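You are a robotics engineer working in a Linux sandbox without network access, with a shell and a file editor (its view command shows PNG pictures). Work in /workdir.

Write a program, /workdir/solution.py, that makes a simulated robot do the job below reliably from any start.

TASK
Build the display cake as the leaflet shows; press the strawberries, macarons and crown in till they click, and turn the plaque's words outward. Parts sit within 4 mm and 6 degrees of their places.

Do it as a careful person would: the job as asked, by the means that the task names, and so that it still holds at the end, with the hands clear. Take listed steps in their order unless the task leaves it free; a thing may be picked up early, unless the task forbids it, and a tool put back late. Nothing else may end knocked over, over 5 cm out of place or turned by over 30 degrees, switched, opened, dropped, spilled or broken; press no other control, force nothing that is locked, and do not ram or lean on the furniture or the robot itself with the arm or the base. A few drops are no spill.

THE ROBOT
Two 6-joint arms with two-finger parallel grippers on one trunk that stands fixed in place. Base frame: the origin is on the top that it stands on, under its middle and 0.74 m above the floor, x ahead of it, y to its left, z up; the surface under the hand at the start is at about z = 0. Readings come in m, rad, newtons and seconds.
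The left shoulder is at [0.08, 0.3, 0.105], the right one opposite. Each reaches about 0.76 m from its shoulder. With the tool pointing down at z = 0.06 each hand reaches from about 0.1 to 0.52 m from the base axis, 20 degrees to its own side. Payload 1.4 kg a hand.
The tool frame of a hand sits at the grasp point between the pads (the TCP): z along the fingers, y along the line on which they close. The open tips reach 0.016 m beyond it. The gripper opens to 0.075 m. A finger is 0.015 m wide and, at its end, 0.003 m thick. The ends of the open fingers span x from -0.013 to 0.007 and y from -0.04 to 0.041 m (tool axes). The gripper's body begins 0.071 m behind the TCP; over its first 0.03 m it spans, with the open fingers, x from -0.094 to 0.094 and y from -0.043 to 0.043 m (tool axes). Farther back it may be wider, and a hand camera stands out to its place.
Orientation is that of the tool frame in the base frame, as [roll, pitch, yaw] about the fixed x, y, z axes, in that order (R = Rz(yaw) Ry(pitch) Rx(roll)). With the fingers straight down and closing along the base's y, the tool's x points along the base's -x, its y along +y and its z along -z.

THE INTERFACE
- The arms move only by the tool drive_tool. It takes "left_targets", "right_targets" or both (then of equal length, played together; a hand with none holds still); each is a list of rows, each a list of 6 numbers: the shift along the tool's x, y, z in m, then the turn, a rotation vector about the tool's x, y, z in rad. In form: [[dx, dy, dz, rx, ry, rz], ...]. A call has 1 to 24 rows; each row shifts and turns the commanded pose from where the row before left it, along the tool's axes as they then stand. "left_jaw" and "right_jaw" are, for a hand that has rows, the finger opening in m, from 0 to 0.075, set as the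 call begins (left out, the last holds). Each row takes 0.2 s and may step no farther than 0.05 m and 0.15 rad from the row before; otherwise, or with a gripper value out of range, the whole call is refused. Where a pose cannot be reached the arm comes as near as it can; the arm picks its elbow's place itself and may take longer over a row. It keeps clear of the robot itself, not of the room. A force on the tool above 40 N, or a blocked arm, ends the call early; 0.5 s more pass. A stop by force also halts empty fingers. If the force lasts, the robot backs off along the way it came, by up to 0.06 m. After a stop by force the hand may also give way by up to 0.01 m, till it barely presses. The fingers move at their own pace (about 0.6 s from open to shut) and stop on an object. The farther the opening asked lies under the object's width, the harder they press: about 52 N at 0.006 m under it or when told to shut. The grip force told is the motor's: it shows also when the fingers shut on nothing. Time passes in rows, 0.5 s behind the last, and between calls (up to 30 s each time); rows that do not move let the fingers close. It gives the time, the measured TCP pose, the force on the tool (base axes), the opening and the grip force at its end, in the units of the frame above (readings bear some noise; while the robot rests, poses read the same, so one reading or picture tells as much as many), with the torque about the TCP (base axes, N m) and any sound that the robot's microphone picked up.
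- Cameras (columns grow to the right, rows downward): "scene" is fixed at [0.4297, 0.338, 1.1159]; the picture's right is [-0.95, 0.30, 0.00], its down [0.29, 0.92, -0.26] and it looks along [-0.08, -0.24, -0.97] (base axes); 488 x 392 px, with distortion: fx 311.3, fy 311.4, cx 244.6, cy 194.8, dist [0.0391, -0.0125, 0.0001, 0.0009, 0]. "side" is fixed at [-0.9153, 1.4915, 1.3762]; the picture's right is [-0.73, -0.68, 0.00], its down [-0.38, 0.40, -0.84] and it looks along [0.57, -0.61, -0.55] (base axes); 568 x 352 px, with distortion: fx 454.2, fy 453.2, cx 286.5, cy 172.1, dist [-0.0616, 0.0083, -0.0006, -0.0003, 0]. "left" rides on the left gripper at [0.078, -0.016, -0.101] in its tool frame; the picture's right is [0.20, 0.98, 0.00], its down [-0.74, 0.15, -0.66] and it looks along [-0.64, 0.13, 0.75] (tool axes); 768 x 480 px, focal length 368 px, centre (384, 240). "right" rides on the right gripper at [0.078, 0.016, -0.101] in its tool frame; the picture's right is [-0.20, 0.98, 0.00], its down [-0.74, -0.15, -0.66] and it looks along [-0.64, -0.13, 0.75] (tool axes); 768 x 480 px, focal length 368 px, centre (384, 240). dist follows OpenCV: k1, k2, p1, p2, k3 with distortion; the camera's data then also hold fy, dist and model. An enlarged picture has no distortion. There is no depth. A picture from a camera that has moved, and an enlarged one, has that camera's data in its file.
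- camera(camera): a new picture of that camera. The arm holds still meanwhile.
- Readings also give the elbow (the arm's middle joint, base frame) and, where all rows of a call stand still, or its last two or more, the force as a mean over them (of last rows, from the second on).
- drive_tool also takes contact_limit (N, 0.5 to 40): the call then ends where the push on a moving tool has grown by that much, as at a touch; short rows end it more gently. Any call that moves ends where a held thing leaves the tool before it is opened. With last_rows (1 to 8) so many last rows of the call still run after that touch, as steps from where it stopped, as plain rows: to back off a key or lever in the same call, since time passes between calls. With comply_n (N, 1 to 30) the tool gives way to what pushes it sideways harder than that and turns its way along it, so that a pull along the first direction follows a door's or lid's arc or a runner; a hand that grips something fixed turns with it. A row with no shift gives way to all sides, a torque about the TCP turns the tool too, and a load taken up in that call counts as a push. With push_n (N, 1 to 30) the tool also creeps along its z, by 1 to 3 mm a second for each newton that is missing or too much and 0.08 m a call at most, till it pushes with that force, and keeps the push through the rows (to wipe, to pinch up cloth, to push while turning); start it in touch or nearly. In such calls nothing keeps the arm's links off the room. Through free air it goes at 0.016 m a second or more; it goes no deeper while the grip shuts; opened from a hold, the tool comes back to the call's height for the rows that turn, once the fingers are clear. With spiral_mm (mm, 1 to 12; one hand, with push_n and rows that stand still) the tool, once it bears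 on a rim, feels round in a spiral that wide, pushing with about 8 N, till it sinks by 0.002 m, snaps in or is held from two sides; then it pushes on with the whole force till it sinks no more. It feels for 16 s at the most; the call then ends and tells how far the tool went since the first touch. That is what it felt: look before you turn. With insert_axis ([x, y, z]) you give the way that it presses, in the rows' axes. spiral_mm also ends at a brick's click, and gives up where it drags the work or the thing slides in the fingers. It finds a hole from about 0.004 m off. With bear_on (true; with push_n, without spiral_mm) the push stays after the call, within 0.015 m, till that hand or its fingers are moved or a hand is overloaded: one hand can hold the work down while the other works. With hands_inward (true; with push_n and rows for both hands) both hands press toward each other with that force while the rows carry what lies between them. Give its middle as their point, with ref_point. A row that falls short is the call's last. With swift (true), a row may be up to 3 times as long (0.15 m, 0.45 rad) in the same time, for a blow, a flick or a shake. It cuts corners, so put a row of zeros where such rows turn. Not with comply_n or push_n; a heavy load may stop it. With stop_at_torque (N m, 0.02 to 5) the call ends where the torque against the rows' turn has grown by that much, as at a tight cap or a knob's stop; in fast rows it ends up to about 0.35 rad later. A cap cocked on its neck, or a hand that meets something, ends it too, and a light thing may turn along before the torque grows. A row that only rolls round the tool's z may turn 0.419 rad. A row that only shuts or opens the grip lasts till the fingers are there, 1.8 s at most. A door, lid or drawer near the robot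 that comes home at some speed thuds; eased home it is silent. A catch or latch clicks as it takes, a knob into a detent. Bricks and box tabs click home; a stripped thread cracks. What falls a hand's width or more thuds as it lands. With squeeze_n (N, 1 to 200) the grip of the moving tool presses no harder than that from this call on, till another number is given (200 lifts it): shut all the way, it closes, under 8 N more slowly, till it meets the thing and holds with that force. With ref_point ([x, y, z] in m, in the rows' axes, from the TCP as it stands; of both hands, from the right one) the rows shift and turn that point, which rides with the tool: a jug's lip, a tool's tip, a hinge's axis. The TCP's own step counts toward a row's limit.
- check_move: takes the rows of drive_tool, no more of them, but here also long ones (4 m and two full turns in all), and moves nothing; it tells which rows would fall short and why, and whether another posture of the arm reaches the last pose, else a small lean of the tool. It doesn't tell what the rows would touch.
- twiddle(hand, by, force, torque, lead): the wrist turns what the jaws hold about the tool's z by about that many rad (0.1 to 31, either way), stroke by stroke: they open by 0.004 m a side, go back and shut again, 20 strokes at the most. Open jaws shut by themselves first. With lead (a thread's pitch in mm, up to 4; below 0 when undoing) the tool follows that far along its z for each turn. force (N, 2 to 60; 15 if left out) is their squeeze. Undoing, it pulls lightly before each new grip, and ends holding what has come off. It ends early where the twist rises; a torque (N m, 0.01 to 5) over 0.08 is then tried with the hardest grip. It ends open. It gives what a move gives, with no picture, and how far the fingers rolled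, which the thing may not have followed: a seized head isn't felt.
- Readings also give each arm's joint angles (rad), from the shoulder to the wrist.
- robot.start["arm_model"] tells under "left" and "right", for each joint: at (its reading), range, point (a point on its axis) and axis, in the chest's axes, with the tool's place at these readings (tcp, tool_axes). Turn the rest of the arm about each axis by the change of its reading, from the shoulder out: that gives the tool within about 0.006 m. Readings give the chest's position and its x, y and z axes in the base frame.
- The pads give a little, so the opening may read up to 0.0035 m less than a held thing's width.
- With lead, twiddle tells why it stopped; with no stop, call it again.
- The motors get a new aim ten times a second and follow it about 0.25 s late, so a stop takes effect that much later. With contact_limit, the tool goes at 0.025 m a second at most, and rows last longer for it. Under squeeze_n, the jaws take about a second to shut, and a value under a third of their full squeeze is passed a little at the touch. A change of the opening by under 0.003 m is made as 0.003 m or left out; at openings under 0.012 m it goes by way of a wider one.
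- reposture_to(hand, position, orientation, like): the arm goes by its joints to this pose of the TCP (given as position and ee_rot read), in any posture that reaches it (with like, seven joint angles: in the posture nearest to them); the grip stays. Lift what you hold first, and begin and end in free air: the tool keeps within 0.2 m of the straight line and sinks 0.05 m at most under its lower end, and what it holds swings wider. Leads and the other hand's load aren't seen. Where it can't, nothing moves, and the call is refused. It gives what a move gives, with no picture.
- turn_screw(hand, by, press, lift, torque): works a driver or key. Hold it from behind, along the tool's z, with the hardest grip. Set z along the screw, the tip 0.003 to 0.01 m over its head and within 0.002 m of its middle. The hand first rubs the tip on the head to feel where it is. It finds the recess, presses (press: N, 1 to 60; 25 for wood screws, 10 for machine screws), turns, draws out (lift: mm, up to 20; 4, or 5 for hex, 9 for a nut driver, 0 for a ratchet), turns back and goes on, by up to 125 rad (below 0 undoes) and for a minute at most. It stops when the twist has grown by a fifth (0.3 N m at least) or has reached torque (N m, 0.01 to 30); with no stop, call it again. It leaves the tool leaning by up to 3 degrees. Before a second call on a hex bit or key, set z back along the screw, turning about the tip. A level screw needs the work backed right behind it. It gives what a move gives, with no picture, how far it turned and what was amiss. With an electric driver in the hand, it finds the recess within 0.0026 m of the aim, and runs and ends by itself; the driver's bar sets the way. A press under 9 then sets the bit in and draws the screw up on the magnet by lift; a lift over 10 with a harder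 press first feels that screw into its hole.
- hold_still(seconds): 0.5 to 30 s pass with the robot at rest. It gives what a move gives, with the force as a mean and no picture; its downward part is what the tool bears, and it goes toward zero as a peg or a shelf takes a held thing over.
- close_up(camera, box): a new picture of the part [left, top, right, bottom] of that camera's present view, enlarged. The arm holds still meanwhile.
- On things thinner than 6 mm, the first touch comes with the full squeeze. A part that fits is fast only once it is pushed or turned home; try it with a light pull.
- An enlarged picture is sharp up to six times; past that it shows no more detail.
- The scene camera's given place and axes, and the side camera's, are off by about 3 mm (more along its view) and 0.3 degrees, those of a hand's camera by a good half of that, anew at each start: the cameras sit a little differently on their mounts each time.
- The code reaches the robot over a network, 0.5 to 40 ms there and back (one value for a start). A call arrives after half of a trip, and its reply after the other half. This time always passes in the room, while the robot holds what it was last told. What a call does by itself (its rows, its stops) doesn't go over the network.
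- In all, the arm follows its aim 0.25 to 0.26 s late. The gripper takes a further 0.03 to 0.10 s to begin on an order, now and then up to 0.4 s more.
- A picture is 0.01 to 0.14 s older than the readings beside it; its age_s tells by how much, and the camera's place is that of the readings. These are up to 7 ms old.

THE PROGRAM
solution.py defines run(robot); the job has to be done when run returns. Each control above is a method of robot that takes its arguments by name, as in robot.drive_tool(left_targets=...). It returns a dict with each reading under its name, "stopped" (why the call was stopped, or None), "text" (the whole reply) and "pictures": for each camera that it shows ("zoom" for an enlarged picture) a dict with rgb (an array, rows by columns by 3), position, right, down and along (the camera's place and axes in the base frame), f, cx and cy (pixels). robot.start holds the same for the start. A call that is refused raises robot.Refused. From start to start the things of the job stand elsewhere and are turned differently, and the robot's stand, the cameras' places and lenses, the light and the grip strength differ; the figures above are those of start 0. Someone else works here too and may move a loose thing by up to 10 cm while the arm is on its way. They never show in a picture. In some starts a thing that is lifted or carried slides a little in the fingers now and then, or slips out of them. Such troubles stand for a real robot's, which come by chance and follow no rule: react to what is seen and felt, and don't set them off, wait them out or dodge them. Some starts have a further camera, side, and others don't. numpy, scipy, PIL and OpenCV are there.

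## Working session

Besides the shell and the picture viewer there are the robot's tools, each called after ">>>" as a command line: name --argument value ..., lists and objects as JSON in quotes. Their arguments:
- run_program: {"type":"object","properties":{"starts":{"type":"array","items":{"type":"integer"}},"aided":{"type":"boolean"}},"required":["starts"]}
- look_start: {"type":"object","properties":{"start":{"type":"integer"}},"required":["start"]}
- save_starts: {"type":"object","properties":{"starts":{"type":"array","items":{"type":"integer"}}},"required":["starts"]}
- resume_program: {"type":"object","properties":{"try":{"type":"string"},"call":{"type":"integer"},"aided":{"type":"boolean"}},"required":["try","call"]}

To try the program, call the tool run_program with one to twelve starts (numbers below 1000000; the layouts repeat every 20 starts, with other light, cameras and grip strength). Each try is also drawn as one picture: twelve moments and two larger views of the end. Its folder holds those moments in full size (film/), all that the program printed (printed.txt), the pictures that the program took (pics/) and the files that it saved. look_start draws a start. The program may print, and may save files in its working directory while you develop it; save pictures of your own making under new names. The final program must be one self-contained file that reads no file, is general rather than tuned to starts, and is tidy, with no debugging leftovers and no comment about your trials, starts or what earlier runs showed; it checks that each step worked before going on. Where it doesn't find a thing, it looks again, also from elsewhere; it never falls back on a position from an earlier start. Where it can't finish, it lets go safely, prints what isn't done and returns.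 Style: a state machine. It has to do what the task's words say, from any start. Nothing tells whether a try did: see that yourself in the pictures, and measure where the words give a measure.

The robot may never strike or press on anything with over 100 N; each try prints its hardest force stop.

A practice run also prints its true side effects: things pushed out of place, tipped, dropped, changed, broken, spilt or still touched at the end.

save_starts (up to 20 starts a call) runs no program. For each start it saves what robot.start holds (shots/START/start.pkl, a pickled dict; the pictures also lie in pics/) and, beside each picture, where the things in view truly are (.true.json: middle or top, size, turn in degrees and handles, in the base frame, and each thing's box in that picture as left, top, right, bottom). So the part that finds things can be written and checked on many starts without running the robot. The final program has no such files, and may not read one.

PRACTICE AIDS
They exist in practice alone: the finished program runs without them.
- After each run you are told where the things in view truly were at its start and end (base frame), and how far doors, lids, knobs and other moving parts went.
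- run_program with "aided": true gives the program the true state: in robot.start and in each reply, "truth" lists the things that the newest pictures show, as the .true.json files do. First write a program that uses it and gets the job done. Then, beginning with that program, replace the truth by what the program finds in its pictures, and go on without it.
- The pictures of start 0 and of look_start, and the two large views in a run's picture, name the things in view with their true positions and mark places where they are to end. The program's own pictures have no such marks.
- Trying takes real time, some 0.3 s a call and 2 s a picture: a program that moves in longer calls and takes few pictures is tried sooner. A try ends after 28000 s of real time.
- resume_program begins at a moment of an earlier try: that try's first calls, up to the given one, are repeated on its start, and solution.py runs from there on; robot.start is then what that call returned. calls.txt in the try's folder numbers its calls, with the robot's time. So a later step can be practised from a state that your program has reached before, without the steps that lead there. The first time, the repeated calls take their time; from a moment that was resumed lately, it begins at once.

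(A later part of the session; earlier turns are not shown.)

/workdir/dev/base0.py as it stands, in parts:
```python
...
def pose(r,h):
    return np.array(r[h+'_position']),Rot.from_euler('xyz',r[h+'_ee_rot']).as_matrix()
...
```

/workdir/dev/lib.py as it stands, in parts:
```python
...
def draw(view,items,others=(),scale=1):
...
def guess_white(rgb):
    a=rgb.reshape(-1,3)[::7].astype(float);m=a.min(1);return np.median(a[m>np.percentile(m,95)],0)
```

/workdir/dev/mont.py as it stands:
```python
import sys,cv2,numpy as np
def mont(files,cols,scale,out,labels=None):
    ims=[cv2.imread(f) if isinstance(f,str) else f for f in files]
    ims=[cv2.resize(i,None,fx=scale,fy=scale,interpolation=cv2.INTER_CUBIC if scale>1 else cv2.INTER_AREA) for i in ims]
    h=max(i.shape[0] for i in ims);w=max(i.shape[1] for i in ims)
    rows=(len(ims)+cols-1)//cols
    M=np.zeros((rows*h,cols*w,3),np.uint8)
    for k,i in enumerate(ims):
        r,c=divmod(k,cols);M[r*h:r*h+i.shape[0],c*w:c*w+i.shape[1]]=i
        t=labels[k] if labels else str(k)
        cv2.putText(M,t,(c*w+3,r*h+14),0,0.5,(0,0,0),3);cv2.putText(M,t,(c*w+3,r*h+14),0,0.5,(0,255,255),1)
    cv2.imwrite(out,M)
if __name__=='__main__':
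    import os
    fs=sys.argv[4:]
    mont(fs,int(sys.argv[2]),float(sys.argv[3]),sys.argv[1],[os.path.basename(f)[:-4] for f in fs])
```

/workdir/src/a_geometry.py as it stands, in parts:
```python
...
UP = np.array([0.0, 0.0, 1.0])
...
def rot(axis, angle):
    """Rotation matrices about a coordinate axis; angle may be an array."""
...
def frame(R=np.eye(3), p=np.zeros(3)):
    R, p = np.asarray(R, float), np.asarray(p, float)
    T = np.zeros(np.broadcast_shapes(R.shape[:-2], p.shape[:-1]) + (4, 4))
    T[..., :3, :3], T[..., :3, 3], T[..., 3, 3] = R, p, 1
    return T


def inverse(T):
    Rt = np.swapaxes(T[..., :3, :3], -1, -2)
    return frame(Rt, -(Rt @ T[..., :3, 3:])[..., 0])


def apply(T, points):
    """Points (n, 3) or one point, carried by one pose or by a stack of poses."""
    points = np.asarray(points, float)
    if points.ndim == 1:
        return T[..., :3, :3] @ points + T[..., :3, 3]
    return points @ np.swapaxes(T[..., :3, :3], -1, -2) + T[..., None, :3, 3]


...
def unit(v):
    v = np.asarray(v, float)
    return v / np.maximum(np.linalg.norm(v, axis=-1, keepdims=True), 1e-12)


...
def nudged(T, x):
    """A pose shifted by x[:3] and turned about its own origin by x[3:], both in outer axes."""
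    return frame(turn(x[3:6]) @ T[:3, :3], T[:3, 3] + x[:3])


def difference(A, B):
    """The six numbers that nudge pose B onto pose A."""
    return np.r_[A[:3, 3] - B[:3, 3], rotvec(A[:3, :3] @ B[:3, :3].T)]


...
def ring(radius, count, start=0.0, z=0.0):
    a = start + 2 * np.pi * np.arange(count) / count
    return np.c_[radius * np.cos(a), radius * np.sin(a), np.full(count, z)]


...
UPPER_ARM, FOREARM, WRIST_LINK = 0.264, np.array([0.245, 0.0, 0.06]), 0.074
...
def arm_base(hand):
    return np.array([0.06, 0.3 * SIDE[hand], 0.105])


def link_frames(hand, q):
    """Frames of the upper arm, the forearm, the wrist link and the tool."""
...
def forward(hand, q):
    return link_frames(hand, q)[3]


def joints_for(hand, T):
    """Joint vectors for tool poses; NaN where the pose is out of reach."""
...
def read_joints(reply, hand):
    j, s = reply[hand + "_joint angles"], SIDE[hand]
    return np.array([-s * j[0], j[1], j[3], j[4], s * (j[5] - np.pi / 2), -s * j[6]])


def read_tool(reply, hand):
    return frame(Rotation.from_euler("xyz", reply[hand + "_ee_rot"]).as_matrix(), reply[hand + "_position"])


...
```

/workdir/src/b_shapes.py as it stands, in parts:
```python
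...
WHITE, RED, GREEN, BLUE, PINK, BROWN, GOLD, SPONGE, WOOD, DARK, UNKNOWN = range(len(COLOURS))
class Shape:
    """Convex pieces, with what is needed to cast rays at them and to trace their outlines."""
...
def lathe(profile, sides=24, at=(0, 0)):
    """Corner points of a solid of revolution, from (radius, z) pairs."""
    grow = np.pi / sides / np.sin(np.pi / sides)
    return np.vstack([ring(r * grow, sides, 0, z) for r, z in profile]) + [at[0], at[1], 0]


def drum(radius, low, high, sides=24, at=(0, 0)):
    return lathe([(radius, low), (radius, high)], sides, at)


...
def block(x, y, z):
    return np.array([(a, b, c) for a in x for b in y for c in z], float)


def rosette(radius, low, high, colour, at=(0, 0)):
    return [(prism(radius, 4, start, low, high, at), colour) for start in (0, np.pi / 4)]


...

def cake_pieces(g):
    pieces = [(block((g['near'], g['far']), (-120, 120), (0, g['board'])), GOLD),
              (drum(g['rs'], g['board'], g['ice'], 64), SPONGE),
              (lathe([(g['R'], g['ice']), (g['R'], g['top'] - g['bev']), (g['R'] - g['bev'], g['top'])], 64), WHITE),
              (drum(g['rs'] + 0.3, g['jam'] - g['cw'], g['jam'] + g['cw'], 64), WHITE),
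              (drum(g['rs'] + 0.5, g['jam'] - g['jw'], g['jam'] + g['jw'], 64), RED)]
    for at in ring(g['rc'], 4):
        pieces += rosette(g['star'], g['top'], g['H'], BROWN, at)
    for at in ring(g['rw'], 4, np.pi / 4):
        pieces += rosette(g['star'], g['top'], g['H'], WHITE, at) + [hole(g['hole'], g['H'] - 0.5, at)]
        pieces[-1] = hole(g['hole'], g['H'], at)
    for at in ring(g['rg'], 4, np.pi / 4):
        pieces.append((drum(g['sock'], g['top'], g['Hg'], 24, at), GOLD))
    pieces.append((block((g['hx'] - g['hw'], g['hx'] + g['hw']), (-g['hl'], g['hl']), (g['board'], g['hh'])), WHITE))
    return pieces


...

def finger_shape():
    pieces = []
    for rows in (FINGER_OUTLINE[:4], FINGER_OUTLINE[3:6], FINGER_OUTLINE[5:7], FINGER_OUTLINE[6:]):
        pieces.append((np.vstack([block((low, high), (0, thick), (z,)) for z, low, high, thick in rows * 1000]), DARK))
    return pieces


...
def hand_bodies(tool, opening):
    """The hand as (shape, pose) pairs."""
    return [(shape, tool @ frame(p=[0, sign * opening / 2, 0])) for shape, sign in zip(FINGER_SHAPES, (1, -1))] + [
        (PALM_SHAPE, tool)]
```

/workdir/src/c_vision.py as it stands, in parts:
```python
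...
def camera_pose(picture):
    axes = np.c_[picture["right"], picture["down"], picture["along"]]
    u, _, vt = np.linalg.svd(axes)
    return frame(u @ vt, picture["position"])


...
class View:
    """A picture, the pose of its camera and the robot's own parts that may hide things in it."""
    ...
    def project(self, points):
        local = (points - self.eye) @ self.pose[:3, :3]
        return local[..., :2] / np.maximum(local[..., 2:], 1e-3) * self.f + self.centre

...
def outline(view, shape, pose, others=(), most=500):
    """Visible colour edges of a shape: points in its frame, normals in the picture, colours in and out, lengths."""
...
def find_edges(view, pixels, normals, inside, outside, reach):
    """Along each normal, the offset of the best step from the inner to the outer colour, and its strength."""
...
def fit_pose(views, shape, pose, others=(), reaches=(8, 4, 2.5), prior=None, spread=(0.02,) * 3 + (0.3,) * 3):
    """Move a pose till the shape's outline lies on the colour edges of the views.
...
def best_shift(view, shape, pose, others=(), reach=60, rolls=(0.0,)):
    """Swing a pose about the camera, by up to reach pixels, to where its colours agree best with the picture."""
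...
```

```bash
cd /workdir; cat dev/lib.py dev/bot.py dev/collect2.py dev/t6.py; ls runs
```

```text
import pickle,sys,glob,time
sys.path.insert(0,'/workdir/dev')
for _f in sorted(glob.glob('/workdir/src/*.py')): exec(compile(open(_f).read(),_f,'exec'))
from mont import mont
np.set_printoptions(precision=4,suppress=True,linewidth=200)
def draw(view,items,others=(),scale=1):
    im=np.ascontiguousarray(view.rgb[...,::-1]).astype('u1')
    if scale!=1: im=cv2.resize(im,None,fx=scale,fy=scale,interpolation=cv2.INTER_CUBIC)
    for shape,pose in items:
        pts,n,i,o=outline(view,shape,pose,others,1500)
        if not len(pts): continue
        px=view.project(apply(pose,pts));off,st=find_edges(view,px,n,i,o,3)
        for p,of,s in zip(px,off,st):
            p=(p+0.5)*scale-0.5
            cv2.circle(im,(int(round(p[0])),int(round(p[1]))),1,(255,0,0) if s>0.25 and abs(of)<1.5 else (255,0,255),-1)
    return im
def guess_white(rgb):
    a=rgb.reshape(-1,3)[::7].astype(float);m=a.min(1);return np.median(a[m>np.percentile(m,95)],0)
import pickle
def rows_of(Ts):
    D=inverse(Ts[:-1])@Ts[1:]
    return np.c_[D[:,:3,3],rotvec(D[:,:3,:3])]
def jpath(h,q0,q1,nmin=1):
    for n in range(nmin,200):
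        R=rows_of(forward(h,np.linspace(q0,q1,n+1)))
        if np.linalg.norm(R[:,:3],axis=1).max()<0.045 and np.linalg.norm(R[:,3:],axis=1).max()<0.14: return R.tolist()
def camT(p): return frame(np.c_[p['right'],p['down'],p['along']],p['position'])
class Bot:
    def __init__(s,robot):
        s.robot=robot;s.r=robot.start;s.q={h:read_joints(s.r,h) for h in SIDE};s.jaw={h:0.075 for h in SIDE}
        s.mount={h:inverse(read_tool(s.r,h))@camT(s.r['pictures'][h]) for h in SIDE}
    def goq(s,jaw=None,**t):
        n=max(len(jpath(h,s.q[h],np.array(q,float))) for h,q in t.items())
        rows={h:jpath(h,s.q[h],np.array(q,float),n) for h,q in t.items()}
        for i in range(0,n,24):
            kw={h+'_targets':v[i:i+24] for h,v in rows.items()}
            if jaw is not None: kw.update({h+'_jaw':jaw for h in rows})
            s.r=s.robot.drive_tool(**kw)
            if s.r['stopped'] or 'reach' in s.r['text']: print('STOP',s.r['text'])
        for h,q in t.items():
            s.q[h]=np.array(q,float)
def run(robot):
    b=Bot(robot);rng=np.random.default_rng(1)
    C=np.array(robot.start['truth'][0]['centre']);C[2]=0.07
    Tk=frame(rot(2,np.radians(-6)),[C[0],C[1],0])
    def safe(h,q):
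        P,r=arm_spheres(h,q,0.075)
        low=np.where((P[...,0]<0.15),0.05,0.11)
        ok=(P[...,2]-r>low)&((P[...,0]+r<C[0]+0.15+0.3*P[...,2])|(P[...,1]+r<C[1])|(P[...,2]-r>0.36))&(np.hypot(P[...,0],P[...,1])-r>0.06)
        ok&=(np.hypot(P[...,0]-0.06,P[...,1]+0.3*SIDE[h])-r>0.2)
        ok[...,:-11]&=np.hypot(P[...,:-11,0]-0.06,P[...,:-11,1]-0.3*SIDE[h])-r[:-11]>0.08
        return ok.all(-1)&(joint_room(q)>0.06)
    park={h:np.array([1.9*SIDE[h],-0.3,1.7,0.9,0,0]) for h in SIDE}
    b.goq(**{h:np.r_[b.q[h][0],-0.3,1.7,0.9,0,0] for h in SIDE})
    data=[]
    jobs={'left':[('straw',[0.259,0.287,0.024],0.06),('macedge',[0.432,0.019,0.018],0.06),('mac',[0.295,0.035,0.025],0.06),('crown',[0.262,0.17,0.026],0.06),('plaque',[0.285,0.239,0.03],0.08),('holder',apply(Tk,[-0.118,0,0.015]),0.08)],
          'right':[('pillar',[0.393,-0.36,0.046],0.09),('pillarl',[0.483,-0.324,0.009],0.09),('tier',[0.271,-0.341,0.051],0.13),('candle',[0.217,-0.446,0.039],0.08),('cream',apply(Tk,[-0.035,-0.055,0.07]),0.06),('gold',apply(Tk,[0,-0.025,0.07]),0.06),('cake',apply(Tk,[0.02,0,0.05]),0.2)]}
    for h in HANDS:
        home=np.array([0,-0.3,1.7,0.9,0,0])
        b.goq(**{OTHER[h]:park[OTHER[h]]})
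        b.goq(**{h:home})
        Q=rng.uniform(JOINT_LOW,JOINT_HIGH,(600000,6));Q[:,0]=rng.uniform(-1.6,1.0,len(Q))*SIDE[h];Q[:,1]=rng.uniform(-1.2,1.2,len(Q))
        Tc=forward(h,Q)@b.mount[h]
        for name,X,size in jobs[h]:
            X=np.array(X)
            c=apply(inverse(Tc),X);u=c[:,0]/c[:,2];v=c[:,1]/c[:,2];el=unit(Tc[:,:3,3]-X)[:,2]
            ok=np.nonzero((c[:,2]>0.14)&(c[:,2]<0.36)&(abs(u)<0.4)&(v>-0.42)&(v<-0.3))[0]
            ok=ok[safe(h,Q[ok])]
            for sign in (1,-1):
                for i in ok[np.argsort(sign*el[ok]+0.3*c[ok,2])]:
                    if safe(h,np.linspace(home,Q[i],20)).all():break
                if not safe(h,np.linspace(b.q[h],Q[i],25)).all(): b.goq(**{h:home})
                b.goq(**{h:Q[i]})
                p=robot.camera(camera=h)['pictures'][h]
                x=apply(inverse(camT(p)),X);uu=384+368.5*x[0]/x[2];vv=240+368.5*x[1]/x[2];hh=max(368.5*(size+0.05)/x[2]/2,40);ww=hh*1.6
                uu=np.clip(uu,ww,768-ww);vv=np.clip(vv,hh,480-hh)
                z=robot.close_up(camera=h,box=[int(uu-ww),int(vv-hh),int(uu+ww),int(vv+hh)])['pictures']['zoom']
                data.append(dict(name=name,hand=h,cmd=Q[i],reply={k:v for k,v in b.r.items() if k not in('pictures','truth')},pic=p,zoom=z,X=X))
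        b.goq(**{h:home})
    pickle.dump((data,robot.start['truth'],b.mount),open('geo.pkl','wb'))
exec(open('dev/lib.py').read())
out={};ims=[]
for s in (0,4,8):
    data,tr,mount=pickle.load(open(f'runs/007_start{s}/calib.pkl','rb'))
    C=frame(rot(2,np.radians(tr[0]['yaw']+90)),np.r_[tr[0]['centre'][:2],0])@frame(p=[0.025,0,0])
    for k,d in enumerate(data):
        t=time.time();h=d['hand'];p=d['pic']
        white=np.median([guess_white(e['pic']['rgb']) for e in data if e['hand']==h][:8],0) if k%30==0 else white
        v=View(p,camera_pose(p),white,hand_bodies(read_tool(d['reply'],h),0.075))
        P=best_shift(v,CAKE,C,reach=60,rolls=(-0.1,-0.05,0,0.05,0.1))
        f=fit_pose([v],CAKE,P,reaches=(14,10,6,4,2.5,2.5),spread=(0.05,)*3+(0.2,)*3)
        out[s,k]=(f.pose,f.share,white,C)
        if k%6==0: print(s,k,round(f.share,2),f.count,difference(f.pose,C),white,round(time.time()-t,2))
        if k%15==0: ims.append(draw(v,[(CAKE,f.pose)]))
pickle.dump(out,open('dev/cakefits.pkl','wb'))
print(np.sort([o[1] for o in out.values()])[::10])
mont(ims[:9],3,0.85,'view/a.png')
002_start8
003_start8
004_start8
005_start0
005_start1
005_start2
005_start3
005_start4
005_start5
005_start6
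005_start7
005_start8
005_start9
006_start10
006_start11
006_start12
006_start13
006_start14
006_start15
006_start16
006_start17
006_start18
006_start19
007_start0
007_start4
007_start8
008_start8
```

```bash
cd /workdir; cat > dev/t7.py <<'EOF'
exec(open('dev/lib.py').read())
# bundle adjustment of cake dims
fits=pickle.load(open('dev/cakefits.pkl','rb'))
V=[]
for s in (0,4,8):
    data,tr,mount=pickle.load(open(f'runs/007_start{s}/calib.pkl','rb'))
    if s==0: print(tr[0]); print(tr[1]); print([t for t in tr if 'tier' in t['name']][:1])
    for k,d in enumerate(data):
        if k%2: continue
        P,sh,white,C=fits[s,k]
        V.append([View(d['pic'],camera_pose(d['pic']),white,hand_bodies(read_tool(d['reply'],d['hand']),0.075)),P])
G=dict(G0);keys=[k for k in G if k not in()]
def derivs(G,shape,pts):
    # displacement of outline points per parameter
    idx=[np.argmin(np.sum((shape.edge_at-p)**2,1)) for p in pts]
    return idx
for it in range(4):
    pcs=cake_pieces(G);S=Shape(pcs,0.003)
    # per edge point: vertex weights
    D=np.zeros((len(S.edge_at),3,len(keys)))
    pert=[cake_pieces({**G,k:G[k]+0.01}) for k in keys]
    for pi,(pts,c) in enumerate(pcs):
        pts=np.asarray(pts,float)/1000
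        e=np.nonzero(S.edge_piece==pi)[0]
        dv=np.stack([(np.asarray(p[pi][0],float)/1000-pts)/0.01 for p in pert],-1)
        for i in e:
            d=unit(S.edge_step[i]);r=pts-S.edge_at[i];t=r@d;off=np.linalg.norm(r-t[:,None]*d,axis=1)
            on=np.nonzero(off<1e-6)[0];a=on[np.argmin(t[on])];b=on[np.argmax(t[on])];w=-t[a]/(t[b]-t[a])
            D[i]=dv[a]*(1-w)+dv[b]*w
    from scipy.spatial import cKDTree
    tree=cKDTree(S.edge_at)
    H=np.zeros((len(keys),)*2);g=np.zeros(len(keys));shs=[]
    for item in V:
        v,P=item
        f=fit_pose([v],S,P,reaches=(3,),spread=(0.05,)*3+(0.2,)*3);item[1]=P=f.pose;shs.append(f.share)
        pts,n,i,o=outline(v,S,P,(),900)
        W=apply(P,pts);px=v.project(W);off,st=find_edges(v,px,n,i,o,[6,4,3,3][it])
        depth=(W-v.eye)@v.pose[:3,2]
        pull=(np.c_[n*v.f,-np.sum(n*(px-v.centre),1)]/depth[:,None])@v.pose[:3,:3].T
        Jp=np.c_[pull,np.cross(W-P[:3,3],pull)]
        Jg=np.einsum('ni,nik->nk',pull@P[:3,:3],D[tree.query(pts)[1]])
        w=np.where(st>0.2,st,0)/(1+(off/[3,2,1.5,1][it])**2)
        A=Jp.T@(Jp*w[:,None])+np.eye(6);B=Jp.T@(Jg*w[:,None])
        H+=Jg.T@(Jg*w[:,None])-B.T@np.linalg.solve(A,B);g+=Jg.T@(w*off)-B.T@np.linalg.solve(A,Jp.T@(w*off))
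    pri=np.array([1e6 if k in('near','far') else 2.0 for k in keys])
    dx=np.linalg.solve(H+np.diag(pri),g)
    for k,d in zip(keys,dx): G[k]=round(G[k]+d,2)
    print(it,np.mean(shs),{k:float(x) for k,x in G.items()})
S=Shape(cake_pieces(G),0.003)
mont([draw(v,[(S,fit_pose([v],S,P,reaches=(3,)).pose)]) for v,P in V[3::23]],2,1,'view/a.png')
EOF
python3 dev/t7.py
```

```text
{'name': 'display cake', 'centre': [0.334, 0.028, 0.039], 'size': [0.24, 0.27, 0.078], 'yaw': -97.0, 'tilt': 0, 'foot_top_z': [0.0, 0.078]}
{'name': 'cake pillar', 'centre': [0.529, -0.27, 0.009], 'size': [0.018, 0.018, 0.071], 'yaw': 85.0, 'tilt': 90, 'foot_top_z': [-0.002, 0.02]}
[{'name': 'upper tier', 'centre': [0.259, -0.208, 0.051], 'size': [0.112, 0.112, 0.081], 'yaw': -57.0, 'tilt': 0, 'foot_top_z': [0.01, 0.091]}]
0 0.7019369813372611 {'near': -160.0, 'far': 110.0, 'board': 8.3, 'rs': 99.64, 'R': 100.82, 'ice': 55.39, 'top': 66.4, 'bev': 1.65, 'jam': 31.01, 'cw': 6.26, 'jw': 1.23, 'rc': 77.46, 'rw': 77.71, 'star': 14.25, 'H': 78.57, 'hole': 2.88, 'rg': 36.22, 'sock': 10.51, 'Hg': 75.7, 'hx': -143.48, 'hw': 7.96, 'hl': 33.0, 'hh': 17.56}
1 0.7931331391454164 {'near': -160.0, 'far': 110.0, 'board': 8.35, 'rs': 99.76, 'R': 100.9, 'ice': 54.91, 'top': 66.42, 'bev': 1.58, 'jam': 30.97, 'cw': 6.52, 'jw': 1.01, 'rc': 77.53, 'rw': 77.82, 'star': 14.31, 'H': 78.51, 'hole': 2.89, 'rg': 36.26, 'sock': 10.53, 'Hg': 75.88, 'hx': -143.51, 'hw': 7.94, 'hl': 32.91, 'hh': 17.32}
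2 0.8146290950618719 {'near': -160.0, 'far': 110.0, 'board': 8.29, 'rs': 99.77, 'R': 100.91, 'ice': 54.8, 'top': 66.41, 'bev': 1.55, 'jam': 30.92, 'cw': 6.55, 'jw': 1.03, 'rc': 77.56, 'rw': 77.83, 'star': 14.31, 'H': 78.51, 'hole': 2.91, 'rg': 36.27, 'sock': 10.56, 'Hg': 76.04, 'hx': -143.48, 'hw': 7.99, 'hl': 32.95, 'hh': 17.12}
3 0.8156617765613575 {'near': -160.0, 'far': 110.0, 'board': 8.25, 'rs': 99.76, 'R': 100.92, 'ice': 54.78, 'top': 66.41, 'bev': 1.55, 'jam': 30.89, 'cw': 6.56, 'jw': 1.05, 'rc': 77.56, 'rw': 77.84, 'star': 14.31, 'H': 78.5, 'hole': 2.92, 'rg': 36.27, 'sock': 10.57, 'Hg': 76.11, 'hx': -143.46, 'hw': 8.03, 'hl': 33.02, 'hh': 16.97}
```

View /workdir/view/a.png

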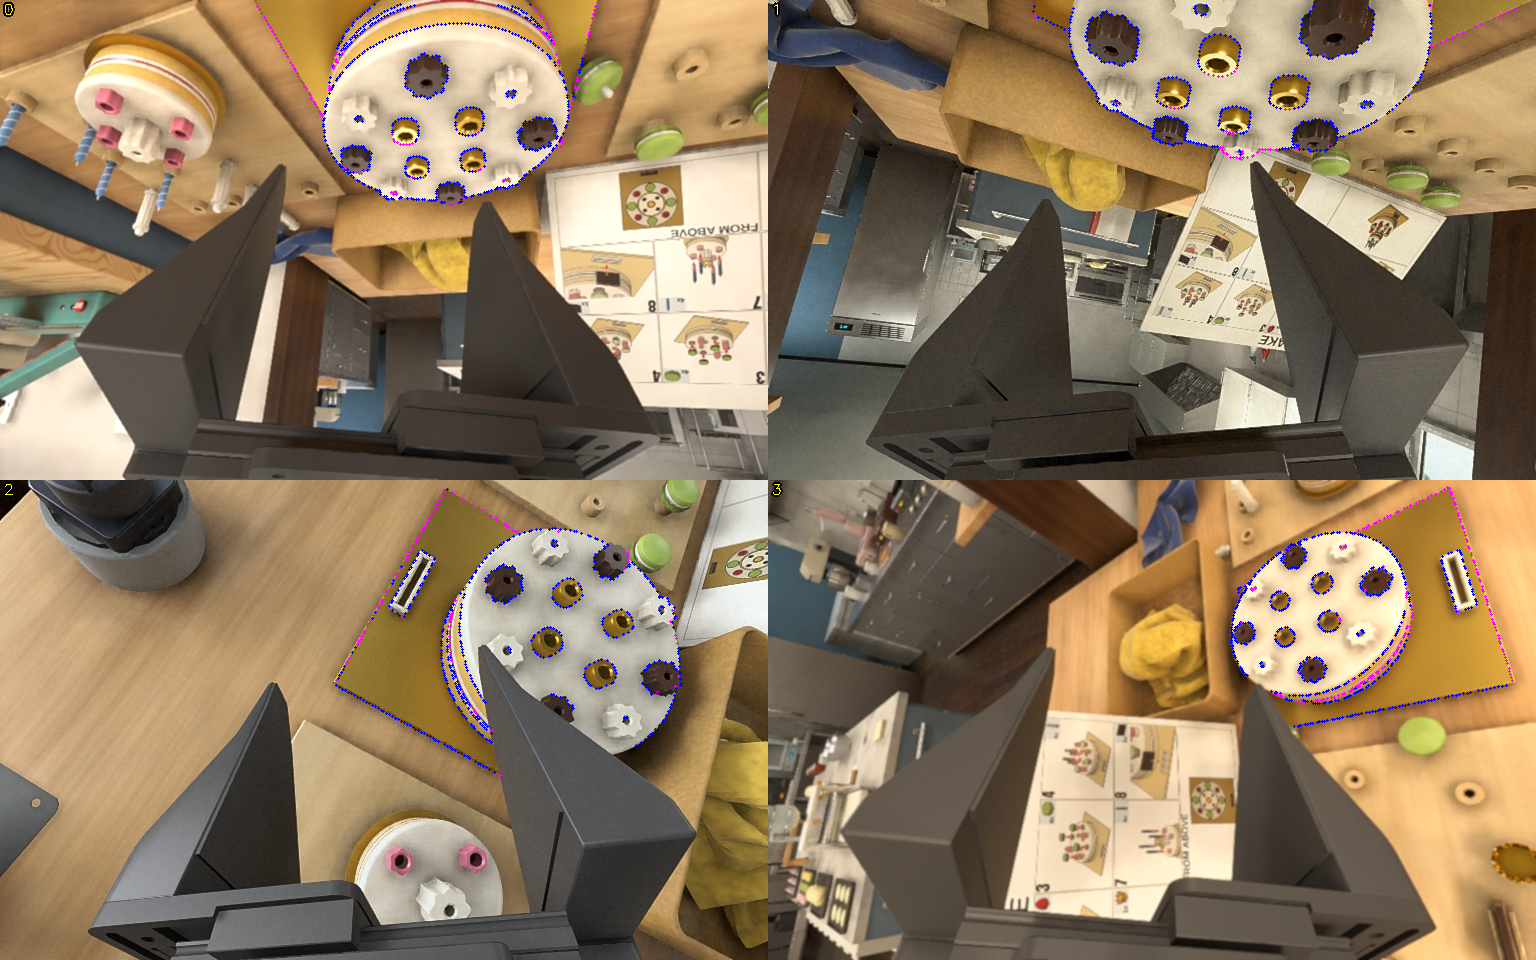

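```bash
cd /workdir; cat >> dev/lib.py <<'EOF'
def survey(s): return pickle.load(open(f'/workdir/runs/{"005" if s<10 else "006"}_start{s}/survey.pkl','rb'))
def true_cake(tr): return frame(rot(2,np.radians(tr[0]['yaw']+90)),np.r_[tr[0]['centre'][:2],0])@frame(p=[0.025,0,0])
EOF
cat > dev/t8.py <<'EOF'
exec(open('dev/lib.py').read())
G={'near': -160.0, 'far': 110.0, 'board': 8, 'rs': 99, 'R': 100., 'ice': 54.5, 'top': 66, 'bev': 1.5, 'jam': 31, 'cw': 6.5, 'jw': 1.05, 'rc': 77, 'rw': 77.1, 'star': 14.2, 'H': 78, 'hole': 2.92, 'rg': 36, 'sock': 10.5, 'Hg': 75.6, 'hx': -142.2, 'hw': 8, 'hl': 32.8, 'hh': 17}
S=Shape(cake_pieces(G),0.003);D=[];ims=[]
for s in range(20):
    pics,tr=survey(s);p=pics['C'];C=true_cake(tr)
    v=View(p,camera_pose(p),guess_white(p['rgb']))
    P=best_shift(v,S,C,reach=30)
    f=fit_pose([v],S,P,reaches=(8,4,2.5,2.5),spread=(0.05,)*3+(0.01,0.01,0.1))
    d=difference(f.pose,C);D.append(d@np.r_[v.pose[:3,2],0,0,0]/np.linalg.norm(v.eye-C[:3,3]));print(s,round(f.share,2),d*1000,p['rgb'].shape,p['f'],v.white)
    if s in(0,3,9,13):ims.append(draw(v,[(S,f.pose)]))
print(np.median(D),np.std(D))
mont(ims,2,1.3,'view/a.png')
EOF
python3 dev/t8.py
```

```text
0 0.79 [ 2.8405 -9.8321  2.733  -8.3379  2.5307  1.5006] (392, 488, 3) 1453.0 [225. 201. 168.]
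1 0.74 [-1.3418 -8.3408 -2.3426 -8.1749  0.2928 -5.081 ] (392, 488, 3) 1510.2 [209. 194. 165.]
2 0.7 [-2.5337  7.0605 -0.7251  3.3577 -1.7439  5.8901] (392, 488, 3) 1951.4 [228. 216. 196.]
3 0.73 [-5.725  -2.7438  0.1557  0.601   6.0215 -2.9237] (392, 488, 3) 1903.1 [222. 201. 170.]
4 0.69 [ 2.923   4.0857  3.8638  0.3381 -2.0849  3.8586] (392, 488, 3) 1479.6 [230. 218. 196.]
5 0.76 [ 3.6187  2.7084  3.0241 -0.252  -7.6066  6.3134] (392, 488, 3) 1491.9 [202. 188. 162.]
6 0.78 [ 5.588  -4.1926 -1.3628  2.2237 -6.1723 -6.4546] (392, 488, 3) 1482.7 [244. 230. 194.]
7 0.69 [ 2.2465  3.2416 -1.7071  2.0338  4.3396 -6.3607] (392, 488, 3) 1899.7 [234. 211. 183.]
8 0.73 [-1.4004 -9.0753 -0.6007 -6.8358  4.6958  2.872 ] (392, 488, 3) 1923.9 [231. 224. 191.]
9 0.49 [-0.5769 10.6428 -3.5385  7.0086  3.1152  2.5112] (392, 488, 3) 1476.5 [243. 229. 221.]
10 0.75 [ 5.0186  0.5812 -1.6998  1.0752 -5.3831  5.6596] (392, 488, 3) 1963.6 [233. 209. 179.]
11 0.74 [-3.8785  0.5741  5.2746  4.3162  4.5821 12.9954] (392, 488, 3) 1942.1 [251. 231. 195.]
12 0.72 [ 7.7153  3.5416  4.8798 -0.9619 -0.634   5.8262] (392, 488, 3) 1981.9 [214. 200. 165.]
13 0.71 [-3.3657  5.1161  2.2046  4.143   8.2804 -6.5157] (392, 488, 3) 1419.5 [235. 227. 197.]
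14 0.1 [  3.6702  -8.4947 -19.0284 -11.5686  -0.7233   2.8952] (392, 488, 3) 1495.5 [247. 231. 201.]
15 0.72 [-3.9802  1.7708 -1.5567  1.2174  3.8368 -4.2573] (392, 488, 3) 1486.2 [255. 245. 207.]
16 0.73 [ 0.2405 -0.3791 -1.587   3.8032  3.3162 -4.9387] (392, 488, 3) 1875.5 [225. 209. 179.]
17 0.82 [ 4.4224  1.6195 -2.7243  4.1874  1.0628  6.6887] (392, 488, 3) 1952.2 [190. 176. 149.]
18 0.72 [ 0.9415 -7.2248 -4.7274 -1.2792  6.4553 -7.4651] (392, 488, 3) 1968.5 [231. 208. 174.]
19 0.71 [-2.9125  1.5078 -0.8076  1.9705  5.6213  0.0898] (392, 488, 3) 1476.9 [233. 219. 196.]
0.0009347280023154485 0.003815954434441021
```

View /workdir/view/a.png

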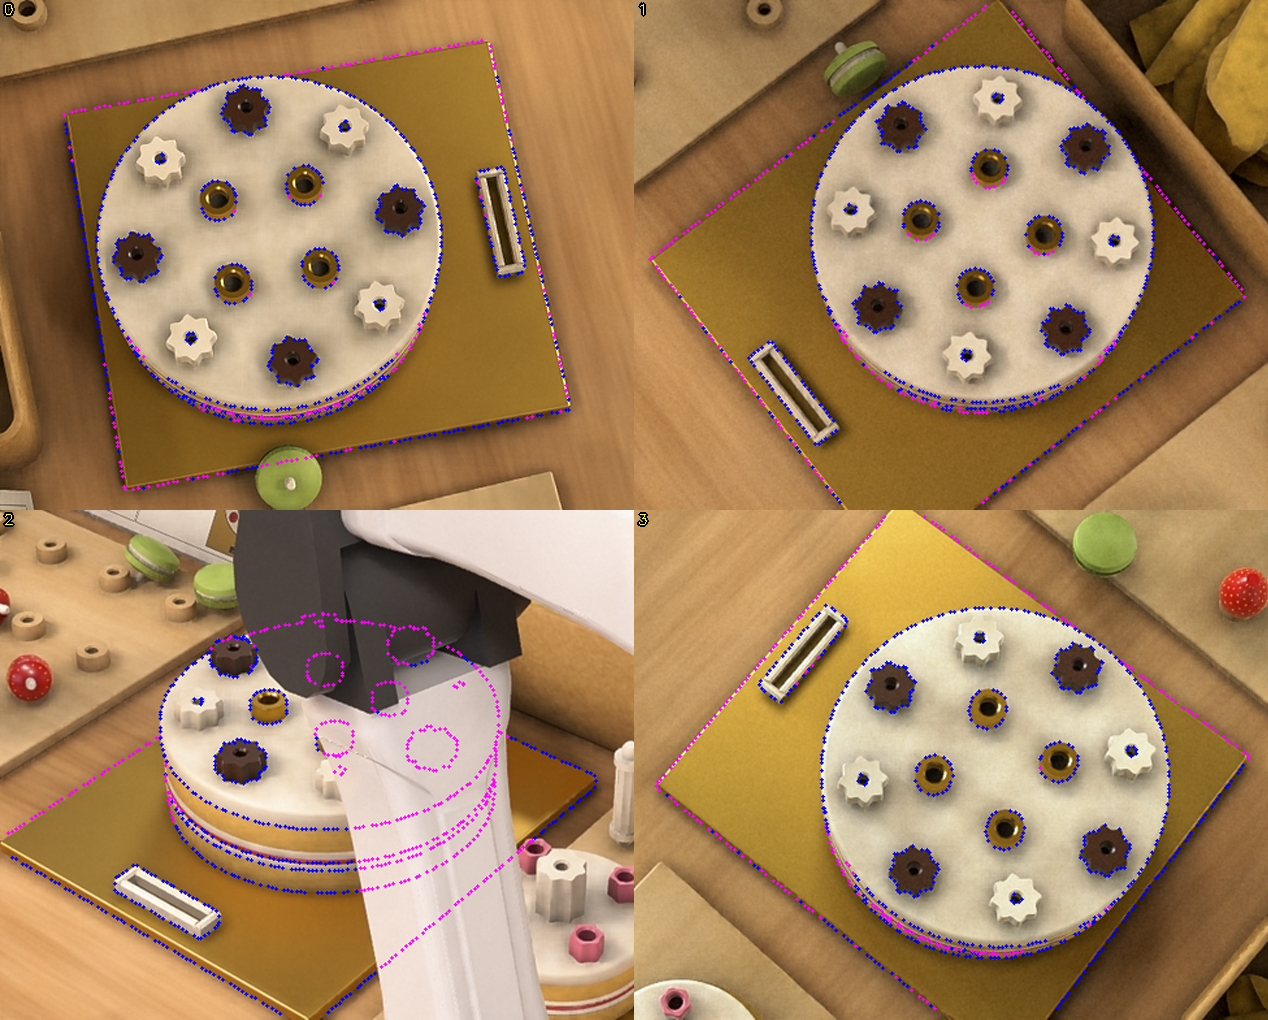

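```bash
cd /workdir; python3 - <<'EOF'
import re
s=open('src/b_shapes.py').read()
a=s.index('def cake_pieces');b=s.index('def finger_shape')
s=s[:a]+'''CAKE_TOP, ROSETTE_TOP, SOCKET_TOP, HOLDER_TOP, HOLDER_X = 66.0, 78.0, 75.6, 17.0, -142.2
CHOCOLATE_ROSETTES, CREAM_ROSETTES, GOLD_SOCKETS = ring(77, 4), ring(77, 4, np.pi / 4), ring(36, 4, np.pi / 4)


def cake_shape():
    """The cake's frame stands on the table under its middle, with x pointing away from the plaque's holder."""
    pieces = [(block((-160, 110), (-120, 120), (0, 8)), GOLD), (drum(99, 8, 54.5, 64), SPONGE),
              (lathe([(100, 54.5), (100, CAKE_TOP - 1.5), (98.5, CAKE_TOP)], 64), WHITE),
              (drum(99.3, 24.5, 37.5, 64), WHITE), (drum(99.5, 30, 32, 64), RED),
              (block((HOLDER_X - 8, HOLDER_X + 8), (-32.8, 32.8), (8, HOLDER_TOP)), WHITE)]
    for at in CHOCOLATE_ROSETTES:
        pieces += rosette(14.2, CAKE_TOP, ROSETTE_TOP, BROWN, at)
    for at in CREAM_ROSETTES:
        pieces += rosette(14.2, CAKE_TOP, ROSETTE_TOP, WHITE, at)
    for at in GOLD_SOCKETS:
        pieces.append((drum(10.5, CAKE_TOP, SOCKET_TOP, 24, at), GOLD))
    return Shape(pieces, 0.003)


CAKE = cake_shape()


'''+s[b:]
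open('src/b_shapes.py','w').write(s)
EOF
cat > dev/t9.py <<'EOF'
exec(open('dev/lib.py').read())
fits=pickle.load(open('dev/cakefits.pkl','rb'));out={}
for s in (0,4,8):
    data,tr,mount=pickle.load(open(f'runs/007_start{s}/calib.pkl','rb'))
    for k,d in enumerate(data):
        P,sh,white,C=fits[s,k];h=d['hand']
        v=View(d['pic'],camera_pose(d['pic']),white,hand_bodies(read_tool(d['reply'],h),0.075))
        f=fit_pose([v],CAKE,P,reaches=(4,2.5,2.5),spread=(0.1,)*3+(0.5,)*3)
        T=read_tool(d['reply'],h)
        out.setdefault((s,h),[]).append(dict(q=joints_for(h,T),qr=read_joints(d['reply'],h),cmd=d['cmd'],cam=v.pose,P=f.pose,info=f.information,share=f.share,C=C,mount=inverse(T)@v.pose,force=d['reply'][h+'_force'],moment=d['reply'][h+'_moment']))
pickle.dump(out,open('dev/armdata.pkl','wb'))
EOF
python3 dev/t9.py
cat > dev/t10.py <<'EOF'
exec(open('dev/lib.py').read())
A=pickle.load(open('dev/armdata.pkl','rb'))
def axes(h,q):
    up,fo,wr,T=link_frames(h,q)
    w=apply(wr,[WRIST_LINK,0,0])
    ax=np.stack([np.broadcast_to(UP,w.shape),up[...,:3,1],fo[...,:3,1],wr[...,:3,1],wr[...,:3,2],T[...,:3,2]],-2)
    pt=np.stack([np.broadcast_to(arm_base(h),w.shape),up[...,:3,3],fo[...,:3,3],wr[...,:3,3],w,w],-2)
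    return ax,pt,(up,fo,wr,T)
def torque(h,q):
    ax,pt,F=axes(h,q)
    M=[(0,[0,0,0.13],1.2,1),(1,[0.12,0,0.05],1.0,2),(2,[0.04,0,0.03],0.45,3),(3,[-0.04,0,-0.12],0.9,5)]
    tau=np.zeros(q.shape)
    for f,c,m,last in M:
        p=apply(F[f],c)
        t=np.sum(ax*np.cross(p[...,None,:]-pt,[0,0,-9.81*m]),-1);t[...,last+1:]=0;tau+=t
    return tau
def solve(D,h,feats,show=True):
    q=np.array([d['q'] for d in D]);tau=torque(h,q);cmd=np.array([d['cmd'] for d in D])
    prev=np.vstack([[0,-0.3,1.7,0.9,0,0],cmd[:-1]])
    F={'off':np.ones_like(q),'tau':tau,'sgn':np.tanh(tau/0.1),'dir':np.sign(cmd-prev),'lag':cmd-q,'q':q,'sin':np.sin(q),'cos':np.cos(q)}
    Fs=np.stack([F[k] for k in feats],0);n=len(feats)
    mount=D[0]['mount']
    obs=[inverse(d['cam'])@d['P'] for d in D]
    L=[np.linalg.cholesky(np.linalg.inv(np.linalg.inv(d['info']+np.eye(6))*4+np.diag([0.0003]*3+[0.001]*3)**2)).T for d in D]
    def errs(x):
        dq=np.sum(x[12:].reshape(n,1,6)*Fs,0)
        cam=forward(h,q+dq)@nudged(mount,x[:6]);C=nudged(D[0]['C'],x[6:12])
        return np.array([difference(d['cam']@inverse(c)@C,d['P']) for d,c in zip(D,cam)]),cam,C
    def res(x):
        e=errs(x)[0]
        return np.r_[np.concatenate([l@k for l,k in zip(L,e)]),x[:3]/0.003,x[3:6]/0.005,x[6:9]/0.001,x[9:12]/[0.001,0.001,0.008],x[12:]/0.05]
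    r=least_squares(res,np.zeros(12+6*n),loss='soft_l1')
    e,cam,C=errs(r.x)
    # tcp error: true tool from picture vs model
    Tm=cam@inverse(nudged(mount,r.x[:6]));Tt=np.array([C@inverse(o) for o in obs])@inverse(nudged(mount,r.x[:6]))
    et=np.linalg.norm(Tm[:,:3,3]-Tt[:,:3,3],axis=1)*1000
    print(feats,'cost %.0f'%r.cost,'cake pos mm rms',(e[:,:3].std(0)*1000).round(1),'rot deg',np.degrees(e[:,3:].std(0)).round(2),'tcp med %.1f'%np.median(et))
    if show:
        print('   mount',(r.x[:6]*1000).round(1),'cake',(r.x[6:12]*1000).round(1))
        for k,x in zip(feats,r.x[12:].reshape(n,6)):print('   ',k,(x*1000).round(1))
    return r,e
if __name__=='__main__':
  for key in [(0,'left'),(4,'right')]:
    D=A[key];print(key)
    for feats in (['off'],['off','tau'],['off','tau','sgn'],['off','tau','dir'],['off','tau','q'],['off','tau','sgn','dir','q']):
        solve(D,key[1],feats,len(feats) in(2,5))
EOF
python3 dev/t10.py
```

```text
(0, 'left')
['off'] cost 81 cake pos mm rms [0.7 0.9 0.4] rot deg [0.2  0.17 0.2 ] tcp med 1.2
['off', 'tau'] cost 73 cake pos mm rms [0.6 0.8 0.5] rot deg [0.19 0.14 0.19] tcp med 1.2
   mount [ 0.2 -1.1  1.  -0.6 -4.   0.6] cake [-6.3  2.  -1.  -2.4  3.8  0.7]
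    off [-4.8 -4.8  1.3 25.4 22.4 33.7]
    tau [ -0.    0.6   1.3   6.3   8.5 -12. ]
['off', 'tau', 'sgn'] cost 69 cake pos mm rms [0.6 0.8 0.5] rot deg [0.22 0.14 0.19] tcp med 1.2
['off', 'tau', 'dir'] cost 39 cake pos mm rms [0.3 0.5 0.4] rot deg [0.18 0.12 0.08] tcp med 0.8
['off', 'tau', 'q'] cost 69 cake pos mm rms [0.6 0.8 0.5] rot deg [0.18 0.17 0.19] tcp med 1.1
['off', 'tau', 'sgn', 'dir', 'q'] cost 32 cake pos mm rms [0.3 0.5 0.3] rot deg [0.19 0.14 0.08] tcp med 0.8
   mount [ 0.1 -1.   0.3 -0.3 -3.5  0.6] cake [-6.1  1.9 -1.5 -1.9  5.1  0.7]
    off [-5.4 -3.1  2.6 18.1 22.9 32.8]
    tau [ 0.   1.6  1.5  6.8  1.5 -0.2]
    sgn [ 0.  -3.2  2.6  3.4  3.5 -0.5]
    dir [-2.7 -0.7 -0.3 -0.4 -0.6 -0.7]
    q [-1.3 -9.4 -2.9  0.7  1.6  0.6]
(4, 'right')
['off'] cost 101 cake pos mm rms [1.  0.8 0.7] rot deg [0.22 0.26 0.23] tcp med 1.5
['off', 'tau'] cost 88 cake pos mm rms [1.  0.7 0.6] rot deg [0.14 0.15 0.23] tcp med 1.4
   mount [-1.4  1.8  4.6 -0.7 -0.  -0.7] cake [ -2.3  -1.9   0.7  11.2  10.  -21.2]
    off [-43.    5.4   0.6  51.4  56.1 -13.1]
    tau [ 0.   0.6  0.4  9.6 16.4  6.5]
['off', 'tau', 'sgn'] cost 83 cake pos mm rms [0.7 0.8 0.6] rot deg [0.14 0.16 0.22] tcp med 1.4
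['off', 'tau', 'dir'] cost 57 cake pos mm rms [0.6 0.5 0.5] rot deg [0.14 0.16 0.21] tcp med 1.1
['off', 'tau', 'q'] cost 79 cake pos mm rms [0.8 0.7 0.6] rot deg [0.15 0.15 0.23] tcp med 1.4
['off', 'tau', 'sgn', 'dir', 'q'] cost 47 cake pos mm rms [0.4 0.6 0.5] rot deg [0.15 0.16 0.21] tcp med 1.2
   mount [-1.1  2.2  3.1  0.2 -1.2 -0.8] cake [ -2.3  -1.9   0.1   9.7   9.5 -18.9]
    off [-39.8   6.8 -10.8   5.5  56.2 -15.2]
    tau [ 0.   0.5  4.6 12.7 14.8 -0.2]
    sgn [  0.    6.7 -10.8  26.4   3.2  -1.2]
    dir [-2.4 -0.8 -0.3 -0.3 -0.1 -1.4]
    q [-2.6 -0.4  0.7 12.   3.1  1.1]
```

```bash
cd /workdir; cat > dev/t11.py <<'EOF'
__name__='x'
exec(open('dev/t10.py').read())
for key,D in A.items():
    print(key);solve(D,key[1],['off','tau','dir'])
EOF
python3 dev/t11.py
```

```text
(0, 'left')
['off', 'tau', 'dir'] cost 39 cake pos mm rms [0.3 0.5 0.4] rot deg [0.18 0.12 0.08] tcp med 0.8
   mount [ 0.1 -1.   0.7 -0.3 -3.9  0.6] cake [-6.5  2.1 -1.6 -1.2  7.1  0.3]
    off [-4.3 -0.3 -5.5 27.8 22.1 33.7]
    tau [-0.   0.8  1.8  6.1 14.1  0.7]
    dir [-2.6 -0.9 -0.4 -0.3 -0.5 -0.4]
(0, 'right')
['off', 'tau', 'dir'] cost 71 cake pos mm rms [0.6 0.4 0.4] rot deg [0.15 0.16 0.15] tcp med 1.0
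   mount [-2.1  0.6  1.  -0.4 -0.1  0. ] cake [17.5  3.5 -0.7  8.1  6.3  1.5]
    off [ -1.8  -8.4  -6.9 -80.1  16.5  41.5]
    tau [-0.   0.9  2.2  4.4 26.1 13.3]
    dir [-1.1  0.4 -0.1 -0.3  0.1 -1.4]
(4, 'left')
['off', 'tau', 'dir'] cost 40 cake pos mm rms [0.4 0.4 0.3] rot deg [0.11 0.12 0.1 ] tcp med 0.5
   mount [-2.5 -0.6  1.5  0.1 -1.7  0.3] cake [15.4 -0.7 -0.2 -0.7  0.4 -0.7]
    off [ -0.9  -6.   -8.4 -55.8   0.2   6.3]
    tau [ 0.   0.4  0.6  2.1 23.5  1.5]
    dir [-2.5  0.1 -0.2 -0.5 -0.8 -2.6]
(4, 'right')
['off', 'tau', 'dir'] cost 57 cake pos mm rms [0.6 0.5 0.5] rot deg [0.14 0.16 0.21] tcp med 1.1
   mount [-1.2  2.1  3.4 -0.4 -0.9 -0.8] cake [ -3.3  -2.7   0.2   6.5  12.8 -18.5]
    off [-41.6  15.1 -13.6  59.7  56.  -15.9]
    tau [-0.   0.5  1.6  5.4 20.8 10.8]
    dir [-2.7 -0.9 -0.3 -0.3 -0.5 -0.9]
(8, 'left')
['off', 'tau', 'dir'] cost 87 cake pos mm rms [0.9 0.9 1. ] rot deg [0.28 0.22 0.22] tcp med 1.4
   mount [-1.5 -1.3  2.8  4.2  1.9  0.6] cake [  0.    0.4  -4.2   0.1   7.3 -10.9]
    off [-15.   -3.9   7.3 -21.7  34.7  17.2]
    tau [-0.   1.1 -0.5 17.6 25.  72. ]
    dir [-2.8 -0.7  0.7 -0.1 -1.5 -3.6]
(8, 'right')
['off', 'tau', 'dir'] cost 106 cake pos mm rms [1.2 0.7 0.9] rot deg [0.39 0.79 0.24] tcp med 1.1
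   mount [ 0.2  1.5  0.9 -5.5 -4.7 -0.8] cake [13.4  0.2 -2.9 -0.3  0.4 17.6]
    off [ 24.3  -9.3  -9.7 -69.8 -27.8 -50.4]
    tau [ 0.   1.3  2.4  4.2 20.2 41.9]
    dir [-2.3  0.3 -0.2 -1.1 -0.4 -5.9]
```

```bash
cd /workdir
python3 - <<'EOF'
import json,glob,collections
c=collections.Counter()
for f in glob.glob('/workdir/shots/*/pics/*.true.json'):
    d=json.load(open(f))
    L=d if isinstance(d,list) else d.get('things',d)
    for t in L: c[t['name']]+=1
print(c)
EOF
cat dev/t3.py
```

```text
Counter({'cake pillar': 320, 'model candle': 296, 'model strawberry': 248, 'model macaron': 176, 'display cake': 80, 'upper tier': 80, 'greeting plaque': 80})
import pickle,numpy as np,cv2,sys,glob
sys.path.insert(0,'dev')
from k0 import *
from mont import mont
def ortho(p,x0,x1,y0,y1,s,z=0.015):
    Y,X=np.meshgrid(np.arange(y1,y0,-1/s),np.arange(x1,x0,-1/s))
    P=np.stack([X,Y,0*X+z],-1)-p['position'];d=P@p['along']
    return cv2.remap(p['rgb'][...,::-1].copy(),(p['cx']+p['f']*(P@p['right'])/d).astype('f4'),(p['cy']+p['f']*(P@p['down'])/d).astype('f4'),cv2.INTER_CUBIC)
if __name__=='__main__':
    L=[];Rr=[];lab=[]
    for d in sorted(glob.glob('runs/'+sys.argv[1]+'_start*')):
        P,tr=pickle.load(open(d+'/survey.pkl','rb'));c=tr[0]['centre'];lab.append(d.split('start')[1])
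        L.append(ortho(P['L'],c[0]-0.25,c[0]+0.2,c[1]+0.08,c[1]+0.54,880));Rr.append(ortho(P['R'],c[0]-0.17,c[0]+0.28,c[1]-0.54,c[1]-0.08,880))
    mont(L,5,1,'view/a.png',lab);mont(Rr,5,1,'view/b.png',lab)
```

```bash
cd /workdir; cat > dev/t12.py <<'EOF'
exec(open('dev/lib.py').read())
def ortho(p,C,x0,x1,y0,y1,s,z=0.01):
    Y,X=np.meshgrid(np.arange(y1,y0,-1/s),np.arange(x1,x0,-1/s))
    P=apply(C,np.stack([X,Y,0*X+z],-1))-p['position'];d=P@p['along']
    u,v=(p['cx']-.5+p['f']*(P@p['right'])/d).astype('f4'),(p['cy']-.5+p['f']*(P@p['down'])/d).astype('f4')
    return cv2.remap(p['rgb'][...,::-1].copy(),u,v,cv2.INTER_CUBIC),(u>0)&(v>0)&(u<p['rgb'].shape[1]-1)&(v<p['rgb'].shape[0]-1)
ims=[];lab=[]
for s in map(int,sys.argv[1:]):
    P,tr=survey(s);C=true_cake(tr);im=None
    for k in ('scene','L','R','C'):
        o,m=ortho(P[k],C,-0.3,0.42,-0.62,0.62,520)
        if im is None: im=o
        im[m]=o[m]
    for x in np.arange(-0.3,0.43,0.1):
        for y in np.arange(-0.6,0.61,0.1): cv2.drawMarker(im,(int((0.62-y)*520),int((0.42-x)*520)),(255,0,0),0,5)
    ims.append(im);lab.append(str(s))
mont(ims,3,1,'view/a.png',lab)
EOF
python3 dev/t12.py 0 3 4 5 6 7 11 13 15 16 18 19
```

```text
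(no output)
```

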